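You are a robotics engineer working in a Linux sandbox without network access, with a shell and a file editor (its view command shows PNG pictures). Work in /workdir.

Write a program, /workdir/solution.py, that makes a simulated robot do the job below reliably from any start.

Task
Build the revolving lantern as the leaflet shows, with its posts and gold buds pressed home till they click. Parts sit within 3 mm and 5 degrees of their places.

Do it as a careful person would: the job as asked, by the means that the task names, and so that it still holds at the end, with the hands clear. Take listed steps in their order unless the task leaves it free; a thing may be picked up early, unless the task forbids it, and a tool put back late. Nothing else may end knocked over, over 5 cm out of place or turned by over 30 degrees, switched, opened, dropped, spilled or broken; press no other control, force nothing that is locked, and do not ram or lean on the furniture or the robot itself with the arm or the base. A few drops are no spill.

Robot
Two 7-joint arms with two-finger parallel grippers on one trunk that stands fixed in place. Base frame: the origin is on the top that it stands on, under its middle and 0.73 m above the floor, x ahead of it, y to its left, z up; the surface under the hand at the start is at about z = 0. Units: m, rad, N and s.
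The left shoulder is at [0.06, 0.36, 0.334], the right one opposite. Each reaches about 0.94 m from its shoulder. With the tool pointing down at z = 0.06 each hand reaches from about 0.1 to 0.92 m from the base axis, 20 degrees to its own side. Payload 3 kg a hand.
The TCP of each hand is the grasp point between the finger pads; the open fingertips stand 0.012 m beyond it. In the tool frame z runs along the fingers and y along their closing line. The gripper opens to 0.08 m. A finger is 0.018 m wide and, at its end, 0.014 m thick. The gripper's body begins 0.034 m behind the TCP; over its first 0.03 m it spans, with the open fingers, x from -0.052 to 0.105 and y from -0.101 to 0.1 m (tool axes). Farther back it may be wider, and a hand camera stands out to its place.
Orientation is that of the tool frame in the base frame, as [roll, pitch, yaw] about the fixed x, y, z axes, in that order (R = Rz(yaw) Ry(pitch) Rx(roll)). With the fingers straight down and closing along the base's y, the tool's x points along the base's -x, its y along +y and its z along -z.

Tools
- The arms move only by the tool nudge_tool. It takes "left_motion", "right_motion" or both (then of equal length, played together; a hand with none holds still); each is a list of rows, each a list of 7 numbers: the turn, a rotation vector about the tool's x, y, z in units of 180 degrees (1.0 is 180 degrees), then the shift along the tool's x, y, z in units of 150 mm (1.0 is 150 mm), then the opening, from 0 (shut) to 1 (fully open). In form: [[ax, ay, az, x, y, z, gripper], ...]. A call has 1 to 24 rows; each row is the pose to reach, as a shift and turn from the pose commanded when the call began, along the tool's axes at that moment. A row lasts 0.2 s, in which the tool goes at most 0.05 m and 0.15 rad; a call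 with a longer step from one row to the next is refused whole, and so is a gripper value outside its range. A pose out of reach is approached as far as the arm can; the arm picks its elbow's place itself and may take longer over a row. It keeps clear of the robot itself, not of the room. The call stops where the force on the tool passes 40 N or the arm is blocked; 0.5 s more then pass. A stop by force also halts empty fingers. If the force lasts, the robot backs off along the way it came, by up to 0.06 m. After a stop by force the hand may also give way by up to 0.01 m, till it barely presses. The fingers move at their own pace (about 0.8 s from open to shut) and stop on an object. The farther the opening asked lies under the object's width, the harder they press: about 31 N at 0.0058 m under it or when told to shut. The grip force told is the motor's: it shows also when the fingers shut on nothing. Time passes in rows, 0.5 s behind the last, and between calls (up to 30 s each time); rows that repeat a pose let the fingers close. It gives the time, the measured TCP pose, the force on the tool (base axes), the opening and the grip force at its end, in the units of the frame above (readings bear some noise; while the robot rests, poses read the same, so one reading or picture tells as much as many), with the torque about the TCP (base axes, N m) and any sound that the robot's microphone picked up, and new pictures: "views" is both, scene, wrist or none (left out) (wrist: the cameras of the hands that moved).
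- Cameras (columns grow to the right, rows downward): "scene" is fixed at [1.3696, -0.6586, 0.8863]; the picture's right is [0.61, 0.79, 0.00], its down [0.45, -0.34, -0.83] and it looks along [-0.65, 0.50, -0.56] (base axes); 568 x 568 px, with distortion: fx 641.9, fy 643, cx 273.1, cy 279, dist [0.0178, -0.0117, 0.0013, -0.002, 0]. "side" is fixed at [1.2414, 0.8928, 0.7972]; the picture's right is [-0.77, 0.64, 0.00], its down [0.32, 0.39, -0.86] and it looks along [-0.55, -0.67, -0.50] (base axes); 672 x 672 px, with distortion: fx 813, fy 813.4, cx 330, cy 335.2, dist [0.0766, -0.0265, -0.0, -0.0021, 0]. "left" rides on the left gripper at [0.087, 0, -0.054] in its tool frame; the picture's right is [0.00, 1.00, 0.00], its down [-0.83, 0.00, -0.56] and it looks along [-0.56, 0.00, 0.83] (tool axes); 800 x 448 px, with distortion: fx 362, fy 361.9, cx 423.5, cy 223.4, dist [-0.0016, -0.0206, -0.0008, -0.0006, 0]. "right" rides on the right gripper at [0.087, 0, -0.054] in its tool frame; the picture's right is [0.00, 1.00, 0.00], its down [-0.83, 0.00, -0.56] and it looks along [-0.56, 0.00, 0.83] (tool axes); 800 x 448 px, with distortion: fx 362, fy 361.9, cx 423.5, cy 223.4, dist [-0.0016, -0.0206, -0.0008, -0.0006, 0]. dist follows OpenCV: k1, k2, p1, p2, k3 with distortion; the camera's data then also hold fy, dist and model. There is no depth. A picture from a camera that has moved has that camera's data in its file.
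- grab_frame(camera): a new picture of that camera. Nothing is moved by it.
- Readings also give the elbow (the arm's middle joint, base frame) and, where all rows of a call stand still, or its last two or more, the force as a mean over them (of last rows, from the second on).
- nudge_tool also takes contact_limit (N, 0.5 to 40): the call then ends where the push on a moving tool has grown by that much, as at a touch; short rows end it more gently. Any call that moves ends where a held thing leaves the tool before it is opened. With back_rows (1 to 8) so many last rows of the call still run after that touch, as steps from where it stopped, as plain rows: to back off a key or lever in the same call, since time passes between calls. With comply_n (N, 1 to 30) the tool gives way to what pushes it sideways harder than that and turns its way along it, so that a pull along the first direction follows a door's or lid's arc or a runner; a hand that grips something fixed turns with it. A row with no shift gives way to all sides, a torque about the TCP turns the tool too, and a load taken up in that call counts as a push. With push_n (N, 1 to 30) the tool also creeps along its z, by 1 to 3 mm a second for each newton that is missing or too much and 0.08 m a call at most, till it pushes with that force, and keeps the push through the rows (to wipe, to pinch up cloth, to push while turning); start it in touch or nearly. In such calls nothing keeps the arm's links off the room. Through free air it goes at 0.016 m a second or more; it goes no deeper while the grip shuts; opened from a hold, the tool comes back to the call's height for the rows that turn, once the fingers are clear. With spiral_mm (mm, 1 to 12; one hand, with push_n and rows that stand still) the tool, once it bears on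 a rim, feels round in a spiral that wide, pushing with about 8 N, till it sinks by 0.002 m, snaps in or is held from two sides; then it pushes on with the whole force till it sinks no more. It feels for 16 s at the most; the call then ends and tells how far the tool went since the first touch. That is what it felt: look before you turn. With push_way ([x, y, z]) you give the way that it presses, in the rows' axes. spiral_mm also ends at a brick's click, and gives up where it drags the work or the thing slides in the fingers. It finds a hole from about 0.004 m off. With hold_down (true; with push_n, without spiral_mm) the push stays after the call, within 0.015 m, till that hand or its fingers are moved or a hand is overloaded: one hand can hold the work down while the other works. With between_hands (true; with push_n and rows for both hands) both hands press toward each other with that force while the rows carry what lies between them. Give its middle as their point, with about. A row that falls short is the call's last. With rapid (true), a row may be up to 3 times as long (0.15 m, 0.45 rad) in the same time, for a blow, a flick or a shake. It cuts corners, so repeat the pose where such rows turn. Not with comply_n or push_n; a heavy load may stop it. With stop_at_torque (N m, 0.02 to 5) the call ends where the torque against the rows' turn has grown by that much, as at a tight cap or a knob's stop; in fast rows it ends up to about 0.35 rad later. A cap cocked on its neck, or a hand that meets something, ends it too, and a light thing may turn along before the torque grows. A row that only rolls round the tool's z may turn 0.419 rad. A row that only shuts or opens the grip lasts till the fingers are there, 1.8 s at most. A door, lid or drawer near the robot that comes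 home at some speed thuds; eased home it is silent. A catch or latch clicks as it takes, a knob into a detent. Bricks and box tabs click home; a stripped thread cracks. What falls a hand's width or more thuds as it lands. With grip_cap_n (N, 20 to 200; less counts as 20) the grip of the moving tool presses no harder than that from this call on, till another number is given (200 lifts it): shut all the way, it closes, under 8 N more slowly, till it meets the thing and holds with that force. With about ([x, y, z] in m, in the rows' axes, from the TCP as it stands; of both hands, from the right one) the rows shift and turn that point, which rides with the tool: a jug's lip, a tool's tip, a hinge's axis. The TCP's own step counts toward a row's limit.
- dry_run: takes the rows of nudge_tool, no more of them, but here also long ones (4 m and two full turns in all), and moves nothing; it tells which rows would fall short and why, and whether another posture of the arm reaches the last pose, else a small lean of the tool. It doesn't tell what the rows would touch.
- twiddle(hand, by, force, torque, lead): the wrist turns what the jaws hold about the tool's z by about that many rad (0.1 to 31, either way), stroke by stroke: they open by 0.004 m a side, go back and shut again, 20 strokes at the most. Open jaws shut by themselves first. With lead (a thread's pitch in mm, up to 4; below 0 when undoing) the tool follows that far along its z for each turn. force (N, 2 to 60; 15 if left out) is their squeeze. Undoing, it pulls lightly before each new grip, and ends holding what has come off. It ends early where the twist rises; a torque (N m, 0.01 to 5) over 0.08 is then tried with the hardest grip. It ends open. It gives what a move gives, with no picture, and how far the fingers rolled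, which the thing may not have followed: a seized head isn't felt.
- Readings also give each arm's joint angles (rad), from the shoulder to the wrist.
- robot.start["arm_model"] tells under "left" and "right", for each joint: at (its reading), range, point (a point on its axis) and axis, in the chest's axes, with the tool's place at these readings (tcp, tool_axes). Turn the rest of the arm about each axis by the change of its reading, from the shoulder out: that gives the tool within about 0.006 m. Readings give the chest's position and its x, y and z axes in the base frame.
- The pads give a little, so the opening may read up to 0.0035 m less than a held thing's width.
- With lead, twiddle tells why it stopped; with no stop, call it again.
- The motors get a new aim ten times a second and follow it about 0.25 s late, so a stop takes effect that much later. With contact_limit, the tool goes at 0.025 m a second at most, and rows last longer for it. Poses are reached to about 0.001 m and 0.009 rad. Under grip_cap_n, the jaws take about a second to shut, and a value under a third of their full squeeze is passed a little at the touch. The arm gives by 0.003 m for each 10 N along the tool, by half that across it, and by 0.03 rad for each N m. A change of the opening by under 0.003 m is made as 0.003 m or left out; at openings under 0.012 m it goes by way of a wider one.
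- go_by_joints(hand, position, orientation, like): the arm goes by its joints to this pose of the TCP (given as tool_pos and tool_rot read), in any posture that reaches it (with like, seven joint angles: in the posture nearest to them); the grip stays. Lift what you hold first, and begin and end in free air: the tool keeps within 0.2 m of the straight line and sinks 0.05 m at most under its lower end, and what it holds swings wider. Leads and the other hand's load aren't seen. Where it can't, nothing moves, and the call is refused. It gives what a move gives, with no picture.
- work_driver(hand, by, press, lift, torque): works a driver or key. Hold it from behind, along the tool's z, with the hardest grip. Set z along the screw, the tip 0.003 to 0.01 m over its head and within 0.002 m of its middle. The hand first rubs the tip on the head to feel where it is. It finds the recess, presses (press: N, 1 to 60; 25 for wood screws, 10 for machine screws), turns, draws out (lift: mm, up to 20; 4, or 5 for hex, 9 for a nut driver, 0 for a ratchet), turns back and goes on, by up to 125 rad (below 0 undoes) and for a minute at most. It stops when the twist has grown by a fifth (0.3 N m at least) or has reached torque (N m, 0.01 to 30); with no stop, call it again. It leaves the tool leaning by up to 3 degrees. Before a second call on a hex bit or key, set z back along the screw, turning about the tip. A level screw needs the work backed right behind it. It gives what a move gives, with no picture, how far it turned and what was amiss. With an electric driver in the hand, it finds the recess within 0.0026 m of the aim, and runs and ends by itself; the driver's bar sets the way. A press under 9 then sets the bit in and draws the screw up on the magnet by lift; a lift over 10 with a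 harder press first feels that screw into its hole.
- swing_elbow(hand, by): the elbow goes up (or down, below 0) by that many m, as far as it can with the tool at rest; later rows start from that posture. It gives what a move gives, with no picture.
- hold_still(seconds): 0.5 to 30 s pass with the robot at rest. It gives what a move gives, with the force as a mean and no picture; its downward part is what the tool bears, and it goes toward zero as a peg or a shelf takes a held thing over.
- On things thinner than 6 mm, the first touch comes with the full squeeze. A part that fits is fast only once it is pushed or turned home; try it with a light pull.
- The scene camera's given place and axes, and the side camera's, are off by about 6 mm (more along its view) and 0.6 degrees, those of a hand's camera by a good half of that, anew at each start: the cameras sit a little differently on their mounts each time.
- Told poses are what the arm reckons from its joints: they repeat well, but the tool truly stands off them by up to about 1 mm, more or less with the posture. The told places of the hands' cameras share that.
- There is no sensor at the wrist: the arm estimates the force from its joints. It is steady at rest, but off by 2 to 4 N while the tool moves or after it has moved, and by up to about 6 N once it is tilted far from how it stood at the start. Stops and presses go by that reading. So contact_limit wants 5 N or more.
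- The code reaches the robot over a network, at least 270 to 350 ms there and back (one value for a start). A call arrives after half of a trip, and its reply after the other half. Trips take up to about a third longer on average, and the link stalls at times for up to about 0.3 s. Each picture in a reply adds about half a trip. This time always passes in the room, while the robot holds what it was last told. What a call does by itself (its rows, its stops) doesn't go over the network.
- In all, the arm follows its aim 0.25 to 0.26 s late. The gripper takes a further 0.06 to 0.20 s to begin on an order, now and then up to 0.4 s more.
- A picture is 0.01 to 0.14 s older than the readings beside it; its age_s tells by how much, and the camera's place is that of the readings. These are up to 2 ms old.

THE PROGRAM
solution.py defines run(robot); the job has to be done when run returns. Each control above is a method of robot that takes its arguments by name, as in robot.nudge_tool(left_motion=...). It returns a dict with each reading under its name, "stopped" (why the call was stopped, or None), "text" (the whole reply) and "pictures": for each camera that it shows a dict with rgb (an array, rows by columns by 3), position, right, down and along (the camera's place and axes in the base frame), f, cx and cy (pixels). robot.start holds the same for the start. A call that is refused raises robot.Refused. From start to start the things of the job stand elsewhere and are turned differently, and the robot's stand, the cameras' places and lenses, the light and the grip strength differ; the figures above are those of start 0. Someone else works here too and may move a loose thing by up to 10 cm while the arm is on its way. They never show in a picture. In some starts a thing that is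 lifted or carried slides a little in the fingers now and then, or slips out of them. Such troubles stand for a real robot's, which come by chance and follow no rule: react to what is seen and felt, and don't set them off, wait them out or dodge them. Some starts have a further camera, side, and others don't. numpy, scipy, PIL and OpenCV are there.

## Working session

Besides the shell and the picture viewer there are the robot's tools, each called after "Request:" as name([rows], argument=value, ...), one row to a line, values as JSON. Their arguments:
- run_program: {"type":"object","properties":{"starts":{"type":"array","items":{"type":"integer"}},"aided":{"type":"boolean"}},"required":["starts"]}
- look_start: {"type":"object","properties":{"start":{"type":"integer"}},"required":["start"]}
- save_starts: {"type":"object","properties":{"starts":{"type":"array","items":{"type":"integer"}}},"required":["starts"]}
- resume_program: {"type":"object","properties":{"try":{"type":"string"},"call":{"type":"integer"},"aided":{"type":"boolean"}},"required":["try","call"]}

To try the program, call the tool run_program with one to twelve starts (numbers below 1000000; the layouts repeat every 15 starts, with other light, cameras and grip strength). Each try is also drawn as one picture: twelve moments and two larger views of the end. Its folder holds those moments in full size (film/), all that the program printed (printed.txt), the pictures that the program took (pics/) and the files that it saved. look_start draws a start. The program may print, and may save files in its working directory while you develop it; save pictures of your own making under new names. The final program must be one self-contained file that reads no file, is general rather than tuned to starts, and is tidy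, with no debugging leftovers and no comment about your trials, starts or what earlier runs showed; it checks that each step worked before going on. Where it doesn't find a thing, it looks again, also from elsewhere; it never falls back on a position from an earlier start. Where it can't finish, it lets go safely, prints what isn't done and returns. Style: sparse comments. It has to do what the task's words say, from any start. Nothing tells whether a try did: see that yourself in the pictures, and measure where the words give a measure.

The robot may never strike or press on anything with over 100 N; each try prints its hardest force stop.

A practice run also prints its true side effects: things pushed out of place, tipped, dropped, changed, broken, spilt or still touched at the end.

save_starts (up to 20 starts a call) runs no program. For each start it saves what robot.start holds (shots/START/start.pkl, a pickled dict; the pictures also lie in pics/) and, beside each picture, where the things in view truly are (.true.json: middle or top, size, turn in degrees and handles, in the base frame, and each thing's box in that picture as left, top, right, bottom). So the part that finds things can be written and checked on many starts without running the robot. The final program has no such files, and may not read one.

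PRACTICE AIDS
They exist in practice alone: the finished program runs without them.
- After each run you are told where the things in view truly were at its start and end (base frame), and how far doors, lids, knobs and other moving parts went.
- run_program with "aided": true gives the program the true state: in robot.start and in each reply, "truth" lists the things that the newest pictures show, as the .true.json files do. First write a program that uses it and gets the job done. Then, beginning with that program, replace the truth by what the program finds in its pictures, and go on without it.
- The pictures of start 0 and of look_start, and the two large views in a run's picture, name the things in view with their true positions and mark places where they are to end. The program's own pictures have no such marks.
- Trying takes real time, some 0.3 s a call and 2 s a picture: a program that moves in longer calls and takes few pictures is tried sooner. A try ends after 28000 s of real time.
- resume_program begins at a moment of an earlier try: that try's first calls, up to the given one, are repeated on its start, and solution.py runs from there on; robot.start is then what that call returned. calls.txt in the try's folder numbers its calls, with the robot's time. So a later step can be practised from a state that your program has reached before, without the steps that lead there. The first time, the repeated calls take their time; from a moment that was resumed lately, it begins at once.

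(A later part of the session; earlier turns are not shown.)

```bash
cd /workdir && wc -l dev/src/*.py && ls dev runs | head -100
```

```text
  112 dev/src/a_core.py
  119 dev/src/b_kin.py
  129 dev/src/c_shapes.py
  230 dev/src/d_sight.py
  105 dev/src/e_search.py
  123 dev/src/f_kit.py
  279 dev/src/g_scene.py
  160 dev/src/h_arm.py
  438 dev/src/i_job.py
 1695 total
dev:
a.png
b.png
build.sh
c1_l.npy
c1_r.npy
cal.pkl
cal0.py
cal1.py
cols.pkl
dbg.py
e1.py
e2.py
e3.py
e4.py
e5.py
ed.py
full.py
lib0.py
lib1.py
lk.py
m1.py
m2.py
m3.py
meas.py
mont.py
off.py
p0.py
p1.py
p2.py
p3.py
p4.py
p5.py
src
src_run016
sv.py
t1.py
t10.py
t11.py
t12.py
t13.py
t14.py
t15.py
t16.py
t17.py
t18.py
t19.py
t2.py
t20.py
t21.py
t22.py
t23.py
t3.py
t4.py
t5.py
t6.py
t7.py
t8.py
t9.py

runs:
002_start1
003_start1
004_start1
005_start1
006_start1
007_start0
007_start4
008_start0
008_start1
008_start2
008_start3
008_start4
008_start5
008_start6
008_start7
009_start10
009_start11
009_start12
009_start13
009_start14
009_start8
009_start9
010_start1
011_start1
012_start1
013_start1
014_start106
014_start121
014_start16
014_start31
014_start46
014_start61
014_start76
014_start91
015_start0
015_start11
015_start7
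016_start0
016_start10
```

```bash
cd /workdir && cat dev/src/a_core.py dev/src/b_kin.py dev/src/f_kit.py
```

```text
"""Builds the revolving lantern: posts, lamp, drum, screens, top frame, buds."""
import itertools
import re
from contextlib import suppress
from dataclasses import dataclass
from functools import lru_cache

import cv2
import numpy as np
from numpy.linalg import inv
from scipy import ndimage
from scipy.spatial import cKDTree
from scipy.spatial.transform import Rotation

X, Y, Z = np.eye(3)
DEG = np.pi / 180
CORNERS = np.array([[-1, 1], [1, 1], [1, -1], [-1, -1]])


class Trouble(Exception):
    """A step did not work."""


class NoWay(Trouble):
    """A move could not be begun."""


# ---------------------------------------------------------------- geometry

def unit(v):
    v = np.asarray(v, float)
    return v / np.maximum(np.linalg.norm(v, axis=-1, keepdims=True), 1e-12)


def rot(v):
    return cv2.Rodrigues(np.asarray(v, float))[0]


def rotvec(R):
    return Rotation.from_matrix(R[:3, :3]).as_rotvec()


def pose(p=(0, 0, 0), R=None):
    T = np.eye(4)
    T[:3, 3] = p
    if R is not None:
        T[:3, :3] = R[:3, :3]
    return T


def spin(v):
    return pose(R=rot(v))


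def upright(p, yaw=0.0):
    return pose(p, rot(Z * yaw))


def pointing(p, axis):
    """A pose at p whose z lies along axis and whose y is level."""
    axis = unit(axis)
    return pose(p, rot(Z * np.arctan2(axis[1], axis[0])) @ rot(Y * np.arccos(np.clip(axis[2], -1, 1))))


def carry(T, points):
    return np.asarray(points, float) @ T[:3, :3].T + T[:3, 3]


def shifted(T, d):
    return pose(T[:3, 3] + d, T)


def at(T):
    return T[:3, 3]


def yaw_of(T):
    return np.arctan2(T[1, 0], T[0, 0])


def tilt_of(T):
    return np.arccos(np.clip(T[2, 2], -1, 1))


def gap(a, b):
    return np.linalg.norm(np.asarray(a)[:2] - np.asarray(b)[:2])


def wrap(angle, period=2 * np.pi):
    return (angle + period / 2) % period - period / 2


def angle_between(A, B):
    return np.linalg.norm(rotvec(inv(A) @ B))


def twist_between(A, B):
    """The turn about its own z that brings A nearest to B."""
    R = inv(A) @ B
    return np.arctan2(R[1, 0] - R[0, 1], R[0, 0] + R[1, 1])


def roll_pitch_yaw(T):
    """Angles about the fixed axes; also right at a pitch of 90 degrees."""
    yaw = yaw_of(T)
    R = rot(-Z * yaw) @ T[:3, :3]
    return [np.arctan2(-R[1, 2], R[1, 1]), np.arctan2(-R[2, 0], R[0, 0]), yaw]


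def hand_pose(p, yaw=0.0, pitch=0.0, roll=0.0):
    """Fingers down; at yaw 0 the camera is on the robot's side, and pitch raises it."""
    return pose(p, rot(Z * yaw) @ rot(Y * pitch) @ rot(X * roll) @ np.diag([-1.0, 1, -1]))


# ---------------------------------------------------------------- arm model

def box(x, y, z):
    """Centre and half sizes from three ranges in mm; a single number means plus and minus."""
    spans = np.array([(-r, r) if np.isscalar(r) else r for r in (x, y, z)]) / 1000
    return np.array([spans.mean(1), (spans[:, 1] - spans[:, 0]) / 2])


def box_corners(boxes, signs=np.array(list(itertools.product((-1, 1), repeat=3)))):
    return (boxes[:, None, 0] + boxes[:, None, 1] * signs).reshape(-1, 3)


def box_distance(boxes, points):
    if not len(points):
        return np.inf
    d = np.abs(points[:, None] - boxes[:, 0]) - boxes[:, 1]
    return (np.linalg.norm(np.maximum(d, 0), axis=2) + np.minimum(d.max(2), 0)).min()


HAND_BOXES = np.array([
    box(21, 102, (-64, -34)), box(32, 102, (-126, -64)),
    box((-52, -20), 22, (-86, -36)), box((70, 106), 18, (-80, -36)), box((30, 85), 10, (-110, -65)),
    box(46, 46, (-165, -100)), box(42, 92, (-160, -110))])


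@lru_cache
def finger_boxes(opening):
    w = opening * 500
    return np.array([box(half, sorted((s * w, s * (w + thick))), z) for s in (-1, 1)
                     for half, thick, z in ((9, 14, (0, 12)), (9, 18, (-12, 0)), (11, 26, (-34, -12)))])


class Kinematics:
    """Forward and inverse kinematics of one arm, for many postures at once."""
    LOW_MARGIN = np.array([0.16, 0.16, 0.16, 0.5, 0.16, 0.16, 0.16])
    HIGH_MARGIN = np.array([0.16, 0.16, 0.16, 0.06, 0.16, 0.16, 0.16])
    SPARED = np.array([1, 1, 1, 0.2, 1, 1, 1])

    def __init__(self, model, chest):
        self.ref = np.array(model['at'])
        self.low, self.high = np.array(model['range']).T
        self.points = carry(chest, model['point'])
        self.axes = unit(model['axis']) @ chest[:3, :3].T
        self.tool = chest @ pose(model['tcp'], Rotation.from_matrix(np.array(model['tool_axes']).T).as_matrix())
        self.cross = np.array([np.cross(np.eye(3), a) for a in self.axes])

    def forward(self, q):
        """Tool poses, joint points and joint axes."""
        q = np.atleast_2d(q) - self.ref
        T = np.tile(np.eye(4), (len(q), 1, 1))
        points, axes = [], []
        for p, a, K, angle in zip(self.points, self.axes, self.cross, q.T[:, :, None, None]):
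            points.append(T[:, :3, :3] @ p + T[:, :3, 3])
            axes.append(T[:, :3, :3] @ a)
            R = np.eye(3) + np.sin(angle) * K + (1 - np.cos(angle)) * (K @ K)
            T[:, :3, 3] = points[-1] - T[:, :3, :3] @ R @ p
            T[:, :3, :3] = T[:, :3, :3] @ R
        return T @ self.tool, np.stack(points, 1), np.stack(axes, 1)

    def strain(self, q):
        """Cost of a posture and its gradient: elbow up, wrist straight, away from the limits."""
        weight = np.array([0.0, 0.0, 0.5, 0.0, 0.05, 0.0, 0.02])
        off = q - (self.low + self.high) / 2
        over = np.sign(off) * np.maximum(np.abs(off) - (self.high - self.low) / 2 + 0.6, 0)
        return (weight * off ** 2 + 4 * over ** 2).sum(-1), 2 * weight * off + 8 * over

    def inverse(self, targets, seeds, relax=True, spare=0.0, rounds=40):
        """Postures for the targets, and whether each one got there well inside the limits."""
        q = np.array(seeds, float)
        for k in range(rounds + 1):
            T, points, axes = self.forward(q)
            turn = Rotation.from_matrix(targets[:, :3, :3] @ T[:, :3, :3].transpose(0, 2, 1)).as_rotvec()
            error = np.c_[targets[:, :3, 3] - T[:, :3, 3], 0.3 * turn]
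            if k == rounds or not relax and np.abs(error).max() < 1e-5:
                break
            J = np.concatenate([np.cross(axes, T[:, None, :3, 3] - points), 0.3 * axes], 2)
            solve = J @ np.linalg.inv(J.transpose(0, 2, 1) @ J + 2e-4 * np.eye(6))
            drift = -0.25 * self.strain(q)[1] * (relax and k < rounds - 6)
            step = drift + np.einsum('nij,nj->ni', solve, error - np.einsum('nij,ni->nj', J, drift))
            step /= np.maximum(np.abs(step).max(1, keepdims=True) / 0.4, 1)
            q = np.clip(q + step, self.low + 0.05, self.high - 0.05)
        inside = (np.minimum(q - self.low - self.LOW_MARGIN, self.high - self.HIGH_MARGIN - q) > spare * self.SPARED).all(1)
        return q, inside & (np.linalg.norm(error, axis=1) < 5e-4)

    def postures(self, targets, near, spare=0.0):
        """Elbow-up postures that reach the poses, as (cost, number of the pose, joints), the best first."""
        wrists = [(0.0, -2.4), (0.0, -0.8), (0.0, 0.8), (1.4, -2.0), (-1.4, -2.0), (1.4, 0.4), (-1.4, 0.4)]
        number = np.repeat(np.arange(len(targets)), len(wrists))
        reach = np.array(targets)[number, :3, 3] - self.points[0]
        swing = np.arctan2(reach[:, 1], reach[:, 0]) * np.sign(self.axes[0, 2])
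        seeds = np.tile([[0.0, 0.2, 0.0, 2.1, roll, 1.0, twist] for roll, twist in wrists], (len(targets), 1))
        seeds[:, 0] = swing
        q, good = self.inverse(np.array(targets)[number], seeds, spare=spare)
        good &= (np.abs(q[:, 2]) < 0.75 - 3 * spare) & (np.abs(q[:, 0] - swing) < 1.4 - spare)
        cost = self.strain(q)[0] + 0.02 * ((q - near) ** 2).sum(1) + 2 * (reach[:, :2] ** 2).sum(1)
        found = []
        for k in np.flatnonzero(good)[np.argsort(cost[good])]:
            if all(n != number[k] or np.abs(q[k] - other).max() > 0.3 for _, n, other in found):
                found.append((cost[k], number[k], q[k]))
        return found

    def gate(self, tool, q, level):
        """A pose at a level, over the tool's or near that, in which the arm is at ease; and its posture."""
        outward = unit((at(tool) - self.points[0]) * (1, 1, 0))
        gates = np.array([shifted(tool, Z * max(level - at(tool)[2], 0) + outward * d) for d in (0, 0.06, -0.06, 0.12)])
        postures, good = self.inverse(gates, [q] * len(gates), relax=False)
        return next(((T, p) for T, p, fits in zip(gates, postures, good) if fits and p[3] < 2.85), None)

    def balls(self, q):
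        """Balls round the wrist, forearm and upper arm: centres (n, k, 3) and radii (k)."""
        T, points, axes = self.forward(q)
        shoulder, elbow, wrist, along = points[:, 0], points[:, 3], points[:, 5], T[:, :3, 2]
        centres = [T[:, :3, 3] - d * along for d in (0.175, 0.215)]
        centres += [wrist + s * axes[:, 5] for s in (-0.075, 0.0, 0.075)]
        centres += [wrist + s * (elbow - wrist) for s in (0.2, 0.4, 0.6, 0.8, 1.0)]
        centres += [shoulder + s * (points[:, 2] - shoulder) for s in (0.4, 0.6, 0.8, 1.0)]
        return np.stack(centres, 1), np.array([52, 55, 62, 60, 62, 80, 78, 75, 75, 90, 105, 105, 105, 105]) / 1000


# ---------------------------------------------------------------- the parts

@dataclass(eq=False)
class Grip:
    pose: np.ndarray     # of the tool, in the part's frame
    width: float
    play: float          # between each open finger and the part
    cost: float
    rough: bool = False  # good only for the part as it lies

    @property
    def opening(self):
        return self.width + 2 * self.play


def top_grips(height, width, play=10, pitches=(0,), yaws=(0,)):
    """Grips from above at a height on the part's axis; mm and degrees."""
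    return [Grip(hand_pose(Z * height / 1000, yaw * DEG, pitch * DEG), width / 1000, play / 1000,
                 abs(pitch) / 10 + yaw / 100) for pitch in pitches for yaw in yaws]


def side_grips(height, width, play, pitches):
    """Grips across the axis, with the camera toward either end, deep and shallow."""
    return [Grip(hand_pose(Z * height / 1000, 0, s * pitch * DEG) @ pose(-Z * back / 1000), width / 1000, play / 1000,
                 (90 - pitch) / 20 + 0.5 * (s < 0) + 0.2 * (back - 3))
            for pitch in pitches for s in (1, -1) for back in (3.5, 6)]


def rough_grips(part):
    """Grips from all sides that reach past a small part's outermost points, for tight spots."""
    grips = []
    for yaw, pitch in itertools.product(range(0, 360, 10), (0, 15, -15, 30, -30)) if part.shape.radius < 0.03 else ():
        tool = hand_pose(part.middle, yaw * DEG, pitch * DEG)
        cloud = carry(inv(tool), part.cloud)
        ends = np.array([cloud[s * cloud[:, 1] > (s * cloud[:, 1]).max() - 0.0005].mean(0) for s in (-1, 1)])
        (x, y, _), (skew, width, _) = ends.mean(0), ends[1] - ends[0]
        for aside, past in itertools.product((0, 0.003, -0.003, 0.0055, -0.0055), (0.008, 0.005, 0.0025)):
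            if abs(skew) / 2 + abs(aside) < 0.0085:
                place = tool @ pose((x + aside, y, ends[:, 2].max() + past - 0.012))
                cost = 0.5 + abs(pitch) / 40 + 100 * (abs(aside) + abs(skew)) + 0.003 / past
                grips.append(Grip(inv(part.pose) @ place, width, 0.004, cost, rough=True))
    return grips


@dataclass
class Kind:
    name: str
    shape: Shape
    seats: list             # where they go, in the base's frame
    turns: int              # its symmetry; 0 is round
    marks: list             # the solids to search for
    stances: list           # how it may rest
    tries: int              # how many of these to fit at each likely place
    spread: tuple           # how far off a likely place may be
    least: float            # the support that counts as found
    grips: list             # for putting it in
    lead: float             # height over its seat at which it is lined up
    entered: float          # height over its seat below which it has found its way in
    clicks: bool = False
    rack: Shape = None
    side_grips: list = ()   # for standing it up

    @property
    def footing(self):
        return np.linalg.norm(self.shape.cloud[:, :2], axis=1).max()

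    @property
    def nearby(self):
        return np.minimum(self.spread, (4, 4, 1, 8, 8, 8))

    @property
    def spins(self):
        count = self.turns or 24
        return [spin(Z * 2 * np.pi * k / count) for k in range(count)]

    def matched(self, goal, now):
        """The goal, turned by the part's symmetry to be most like the present pose."""
        yaw = twist_between(goal, now)
        return goal @ spin(Z * (yaw - wrap(yaw, 2 * np.pi / self.turns) if self.turns else yaw))


class Part(Thing):
    def __init__(self, kind, place):
        super().__init__(kind.shape, place)
        self.kind = kind

    @property
    def stands(self):
        return tilt_of(self.pose) < 30 * DEG


def corner_seats(z):
    return [upright((x * PITCH, y * PITCH, z)) for x, y in CORNERS]


def screen_kind(name, shape, way):
    seats = [upright(s * PITCH * way, np.pi / 2 * way[0]) for s in (-1, 1)]
    return Kind(name, shape, seats, 2, [0], resting(shape, 0.016, turns=(0, 90)), 1, (5, 5, 2, 3, 3, 3), 0.3,
                top_grips(133, 4, 9), lead=0.168, entered=0.006, rack=SCREEN_RACK)


COMPASS = range(0, 360, 45)
POSTS = Kind('post', POST, corner_seats(-0.014), 4, [0, 1, 2, 3], resting(POST, 0.014), 1, (5, 5, 1, 2, 2, 2), 0.33,
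             top_grips(147, 16), lead=0.024, entered=0.009, clicks=True, rack=POST_RACK)
LAMPS = Kind('lamp', LAMP, [pose()], 0, [0, 1],
             resting(LAMP, TRAY_TOP) + resting(LAMP, 0) + resting(LAMP, 0.001, [90, 100.3], range(0, 360, 20)), 3,
             (6, 6, 6, 8, 8, 8), 0.28, top_grips(97, 4, 10, (0, 12, -12, 24, -24)), lead=0.018, entered=0.004,
             side_grips=side_grips(52, 16, 10, (90, 80, 70, 60)))
DRUMS = Kind('drum', DRUM, [pose(Z * 0.030)], 0, [3],
             resting(DRUM, TRAY_TOP) + resting(DRUM, 0.002, [13], COMPASS) + resting(DRUM, 0.006, [90], range(0, 360, 20)),
             4, (8, 8, 6, 8, 8, 8), 0.4, top_grips(99, 16, 10, (0, 15, -15)), lead=0.095, entered=0.005,
             side_grips=side_grips(101, 16, 10, (80, 70, 60, 50)))
YELLOWS = screen_kind('yellow screen', YELLOW_SCREEN, X)
PINKS = screen_kind('pink screen', PINK_SCREEN, Y)
FRAMES = Kind('top frame', FRAME, [pose(Z * 0.142)], 4, list(range(6)),
              resting(FRAME, TRAY_TOP, turns=range(0, 90, 10)), 1, (6, 6, 5, 3, 3, 6), 0.45,
              top_grips(24, 21, yaws=(0, 30, 60)), lead=0.03, entered=0.004)
BUDS = Kind('bud', BUD, corner_seats(0.151), 0, [0], resting(BUD, 0.006) + resting(BUD, 0.006, [90], COMPASS), 9,
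            (6, 6, 8, 15, 15, 15), 0.42, top_grips(15, 22, 7, (0, 15, -15)), lead=0.02, entered=0.007, clicks=True,
            side_grips=side_grips(13.5, 22, 6, (90, 75)))
STEPS = [POSTS, LAMPS, DRUMS, YELLOWS, PINKS, FRAMES, BUDS]
```

```bash
cd /workdir && cat dev/src/g_scene.py
```

```text
# ---------------------------------------------------------------- the scene

class Scene:
    """What is known of the table: the fixed things, the lantern so far and the loose parts."""

    def __init__(self):
        self.tray, self.table, self.fixed, self.lantern, self.loose = None, None, [], [], []

    @property
    def base(self):
        return self.lantern[0].pose

    def things(self, *but):
        return [t for t in self.fixed + self.lantern + self.loose if t not in but]

    def parts(self, kind):
        return [part for part in self.loose if part.kind is kind]

    def missing(self, kind):
        return len(kind.seats) - sum(thing.shape is kind.shape for thing in self.lantern + self.loose)

    def filled(self, kind, seat):
        return any(t.shape is kind.shape and gap(at(t.pose), at(self.base @ seat)) < 0.01 for t in self.lantern)

    def build_in(self, part, seat):
        self.loose.remove(part)
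        self.lantern.append(Thing(part.shape, part.kind.matched(self.base @ seat, part.pose)))

    def ground(self, points):
        """The height of what lies under points; before the first look round, of the tallest part."""
        if self.tray is None:
            return 0.2
        return TRAY_TOP * (np.abs(carry(inv(self.tray.pose), points)[..., :2]) < TRAY.boxes[0, 1, :2]).all(-1)

    def move_lantern(self, move):
        for thing in self.lantern:
            thing.pose = move @ thing.pose

    def bounds(self, margin=0.17):
        corners = carry(self.tray.pose, box_corners(TRAY.boxes))[:, :2]
        return corners.min(0) - (0.08, margin), corners.max(0) + (0.08, margin)

    def find_base(self, views):
        chart = Chart(views, [], (0.2, -0.5), (0.8, 0.5))
        return next(chart.peaks(BASE.solids[:1], resting(BASE, 0.02, turns=range(0, 90, 6)), 1), [None])[0]

    def find_lantern(self, views, others):
        """Looks for the lantern all round the place where it stood."""
        results = []
        for step in (pose((x, y, 0)) for x, y in itertools.product(np.linspace(-0.09, 0.09, 7), repeat=2)):
            group = [thing.moved(step) for thing in self.lantern]
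            move, share = fit(group, views, others, (15, 15, 0.3, 0.02, 0.02, 8), step @ self.base, (24, 12, 5, 2.5))
            results.append((share, move @ step))
        share, move = max(results, key=lambda result: result[0])
        if share > 0.3:
            self.move_lantern(move)

    def find_furniture(self, views, base):
        """Adds the tray, the table's extent, the leaflet and any white counter beside the table."""
        base = upright(at(base), wrap(yaw_of(base), np.pi / 2))
        self.lantern = [Thing(BASE, base)]
        tray = Thing(TRAY, shifted(base, Z * (TRAY_TOP - BASE_TOP)))
        self.tray = tray.moved(fit([tray], views, self.lantern, (20, 20, 0.01, 0.01, 0.01, 4), reaches=(40, 20, 8, 4))[0])
        self.fixed = [self.tray]
        low, high = self.bounds(0.4)
        chart = Chart(views, self.lantern, low - (0.1, 0), high + (0.1, 0))

        total, count = chart.map(TABLE, 0)
        spans = [line[total.sum(k) > 0.3 * count.sum(k) + 1] for k, line in enumerate(chart.lines)]
        self.table = np.array([np.percentile(np.r_[span, tray.cloud[:, k]], (0, 100)) for k, span in enumerate(spans)]).T

        leaning = [upright(Z * 0.004, a * DEG) @ spin(-Y * 29.3 * DEG) for a in range(-24, 25, 3)]
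        for poses in chart.peaks(LEAFLET.solids[:1], leaning, 1):
            guesses = [Thing(LEAFLET, poses[0] @ pose(Y * d)) for d in np.arange(-0.12, 0.13, 0.04)]
            fits = [(*fit([g], views, self.things(), (20, 30, 1, 0.5, 0.5, 5), g.pose, (24, 12, 6, 3)), g) for g in guesses]
            move, share, guess = max(fits, key=lambda f: f[1])
            if share > 0.3:
                self.fixed.append(guess.moved(move))

        total, count = chart.map(WHITE, 0.06)
        ys = chart.lines[1] - at(tray.pose)[1]
        white = ys[total.sum(1) > 0.5 * count.sum(1) + 1]
        for side in (-1, 1):
            beyond = side * white[side * white > TRAY.boxes[0, 1, 1]]
            if len(beyond):
                self.fixed.append(Thing(COUNTER, upright(at(tray.pose), np.pi * (side < 0)) @ pose(Y * beyond.min())))

    def find(self, kind, views, count, bounds):
        """Up to count more parts of a kind that the views show."""
        known, results = self.things(), []
        marks = [kind.shape.solids[k] for k in kind.marks]
        for poses in Chart(views, self.things(self.tray), *bounds, self.table).peaks(marks, kind.stances, count + 5):
            thing, share = identify([Thing(kind.shape, p) for p in poses[:kind.tries]], views, known, kind.spread)
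            roofed = first_hit(self.fixed, thing.middle, Z[None])[0][0] < np.inf
            if share > kind.least and -0.008 < thing.bottom < 0.02 and not roofed:
                results.append((share, Part(kind, self.settled(kind, thing.pose))))
        found = []
        for _, part in sorted(results, key=lambda result: -result[0]):
            if all(gap(part.middle, other.middle) > 0.018 for other in found):
                found.append(part)
        return found[:count]

    def gather(self, kinds, views, bounds):
        """Adds the missing parts that the views show, with the racks that they stand in."""
        for kind in filter(self.missing, kinds):
            found = self.find(kind, views, self.missing(kind), bounds)
            self.loose += found
            self.fixed += [Thing(kind.rack, upright(at(p.pose), yaw_of(p.pose))) for p in found if kind.rack]

    def settled(self, kind, place):
        """A measured pose, put level and down on what it nearly rests on."""
        if kind.rack:
            return place
        middle, axis = carry(place, kind.shape.middle), place[:3, 2]
        tilt = min(map(tilt_of, kind.stances), key=lambda t: abs(t - tilt_of(place)))
        if abs(tilt - tilt_of(place)) < 5 * DEG:
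            axis = unit(axis * (1, 1, 0)) * np.sin(tilt) + Z * np.cos(tilt)
        thing = Thing(kind.shape, pointing(middle, axis))
        if kind.turns:
            thing.pose = thing.pose @ spin(Z * twist_between(thing.pose, place))
        thing.pose = shifted(thing.pose, middle - thing.middle)
        cloud = thing.cloud
        drops = [(cloud[:, 2] - level).min() for level in (self.ground(cloud), BASE_TOP, BASE_TOP + 0.15)]
        drop = min(drops, key=abs)
        return shifted(thing.pose, -Z * drop * (abs(drop) < 0.0045))

    def stations(self, things):
        """Places on the lantern's flat top where a hand lying level can stand a part."""
        framed = any(t.shape is FRAME and t not in self.loose for t in things)
        spot = pose((0.066, 0, 0.15) if framed else (0.06, 0, 0))
        return [self.base @ turn @ spot for turn in POSTS.spins]

    def free_spots(self, part, radius):
        """Roomy places on the tray and the table, well away from the lantern, the best first."""
        spots = carry(self.tray.pose, [(x, s * y, 0) for x in np.arange(-0.115, 0.13, 0.02) for s in (-1, 1)
                                       for y in (*np.arange(0.2, 0.39, 0.02), 0.5)])
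        spots[:, 2] = self.ground(spots)
        clouds = [t.cloud[::3, :2] for t in self.things(part, self.tray)]
        room = np.min([np.linalg.norm(spots[:, None, :2] - c, axis=2).min(1) for c in clouds], 0) - radius
        merit = np.minimum(room, 0.06) - 0.03 * np.linalg.norm(spots - part.middle, axis=1) - 0.03 * (spots[:, 2] == 0)
        chosen = []
        for k in np.argsort(-merit):
            if room[k] > 0.02 and all(gap(spots[k], other) > 0.05 for other in chosen):
                chosen.append(spots[k])
        return chosen[:16]


class Room:
    """The free space among things. Distances are reckoned up to REACH."""
    REACH = 0.03

    def __init__(self, scene, things):
        points = np.concatenate([t.cloud for t in things])
        self.scene, self.points = scene, points[np.argsort(points[:, 1])]

    def near(self, low, high):
        low, high = low - self.REACH, high + self.REACH
        points = self.points[slice(*np.searchsorted(self.points[:, 1], (low[1], high[1])))]
        points = points[(points[:, 2] > low[2]) & (points[:, 2] < high[2])]
        return points[(points[:, 0] > low[0]) & (points[:, 0] < high[0])]

    def boxes(self, boxes, place, floor=0):
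        """How far boxes are from the things, and how far over the ground or a higher floor."""
        corners = carry(place, box_corners(boxes))
        over = (corners[:, 2] - np.maximum(self.scene.ground(corners), floor)).min()
        if over < 0:
            return 0, over
        points = carry(inv(place), self.near(corners.min(0), corners.max(0)))
        return min(box_distance(boxes, points), self.REACH), over

    def hand(self, tool, opening, floor=0):
        room = np.array(self.boxes(finger_boxes(opening), tool, floor))
        return room if room.min() < 0 else np.minimum(room, np.array(self.boxes(HAND_BOXES, tool, floor)) - 0.003)

    def arm(self, model, q):
        centres, radii = model.balls(q)
        points = self.near(centres.min((0, 1)) - radii.max(), centres.max((0, 1)) + radii.max())[::3]
        apart = cKDTree(points).query(centres, distance_upper_bound=0.15)[0]
        return (np.minimum(apart, centres[..., 2] - self.scene.ground(centres)) - radii).min()

    def passage(self, arm, tool, floor=0):
        """The room round a hand and its load."""
        room = self.hand(tool, arm.read('opening'), floor).min()
        return min(room, *self.boxes(arm.load.shape.boxes, tool @ arm.load.pose, floor)) if arm.load else room


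# ---------------------------------------------------------------- planning

HOVER = pose(-0.06 * Z)


@dataclass
class Plan:
    cost: float
    arm: object
    part: Part
    grip: Grip
    pick: np.ndarray
    place: np.ndarray

    @property
    def goal(self):
        return self.place @ inv(self.grip.pose)


def cheapest(plans):
    return min(filter(None, plans), key=lambda plan: plan.cost, default=None)


class Planner:
    """Ways to take a part in one of some grips and put it at one of some goals."""

    def __init__(self, room, arms, kind, grips, goals, failed):
        self.room, self.arms, self.spins, self.grips = room, arms, np.array(kind.spins), grips
        self.failed = [(plan.arm, tool) for plan in failed for tool in (plan.pick, plan.place)]
        self.aim_at(goals)

    def aim_at(self, goals):
        self.goals, self.placings = goals, {}

    def choices(self, grip, place, most_lean=110, margin=0.0015):
        """Clear tool poses that have a part in this grip at the place, each with its cost."""
        tools = place @ self.spins[:1 if grip.rough else None] @ grip.pose
        leans, slants, found = np.arccos(np.clip(-tools[:, 2, 2], -1, 1)), np.abs(tools[:, 2, 1]), []
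        for k in np.flatnonzero((leans < most_lean * DEG) & (slants < 0.4)):
            apart, over = self.room.hand(tools[k], grip.opening)
            if leans[k] > 5 * DEG and apart > margin:
                apart = min(apart, self.room.hand(tools[k] @ HOVER, grip.opening)[0])
            if apart > margin and over > 0.001:
                found.append((0.008 / apart + leans[k] + 2 * slants[k], tools[k]))
        return found

    def failures(self, arm, tool):
        return sum(a is arm and gap(at(tool), at(T)) < 0.02 and angle_between(tool, T) < 0.7 for a, T in self.failed)

    def reach(self, arm, choices):
        """The cost and the pose of the choice that suits an arm best."""
        choices = [(cost + 0.5 * gap(carry(tool, -0.2 * Z), arm.model.points[0]) + self.failures(arm, tool), tool)
                   for cost, tool in choices if arm.sign * at(tool)[1] > -0.3]
        choices = sorted((c for c in choices if self.failures(arm, c[1]) < 2), key=lambda choice: choice[0])[:30]
        options = arm.model.postures([tool for _, tool in choices], arm.joints, 0.1) if choices else []
        for cost, n, q in sorted(((cost + choices[n][0], n, q) for cost, n, q in options), key=lambda o: o[0]):
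            tool = choices[n][1]
            if self.room.arm(arm.model, q) > 0.012 and arm.model.gate(tool, q, 0.33):
                nearby, good = arm.model.inverse(np.array([tool @ HOVER, shifted(tool, Z * 0.06)]), [q, q], relax=False)
                if good.all() and self.room.arm(arm.model, nearby) > 0.008:
                    return cost, tool
        return np.inf, None

    def placing(self, grip):
        if grip not in self.placings:
            choices = [choice for goal in self.goals for choice in self.choices(grip, goal)]
            self.placings[grip] = [self.reach(arm, choices) for arm in self.arms]
        return self.placings[grip]

    def picks(self, part, margin=0.0015):
        """The grips that leave a margin round the hand, each with its choices, the best first."""
        picks = [(grip, self.choices(grip, part.pose, 50, margin)) for grip in self.grips]
        return sorted((pick for pick in picks if pick[1]), key=lambda pick: pick[0].cost + min(c for c, _ in pick[1]))

    def narrow_down(self, part):
        """Keeps only the best few of the grips in which an arm can take this part."""
        usable = (grip for grip, choices in self.picks(part)[:100]
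                  if any(self.reach(arm, choices)[0] < np.inf for arm in self.arms))
        self.grips = list(itertools.islice(usable, 8))

    def plan(self, part, margin=0.0015):
        """The best way for this part, or None."""
        plans = []
        for tried, (grip, choices) in enumerate(self.picks(part, margin)[:12] if self.goals else ()):
            if plans and tried > 2:
                break
            for arm, (second, place) in zip(self.arms, self.placing(grip)):
                first, pick = self.reach(arm, choices if second < np.inf else [])
                if pick is not None:
                    plans.append(Plan(grip.cost + first + second, arm, part, grip, pick, place))
        return cheapest(plans)
```

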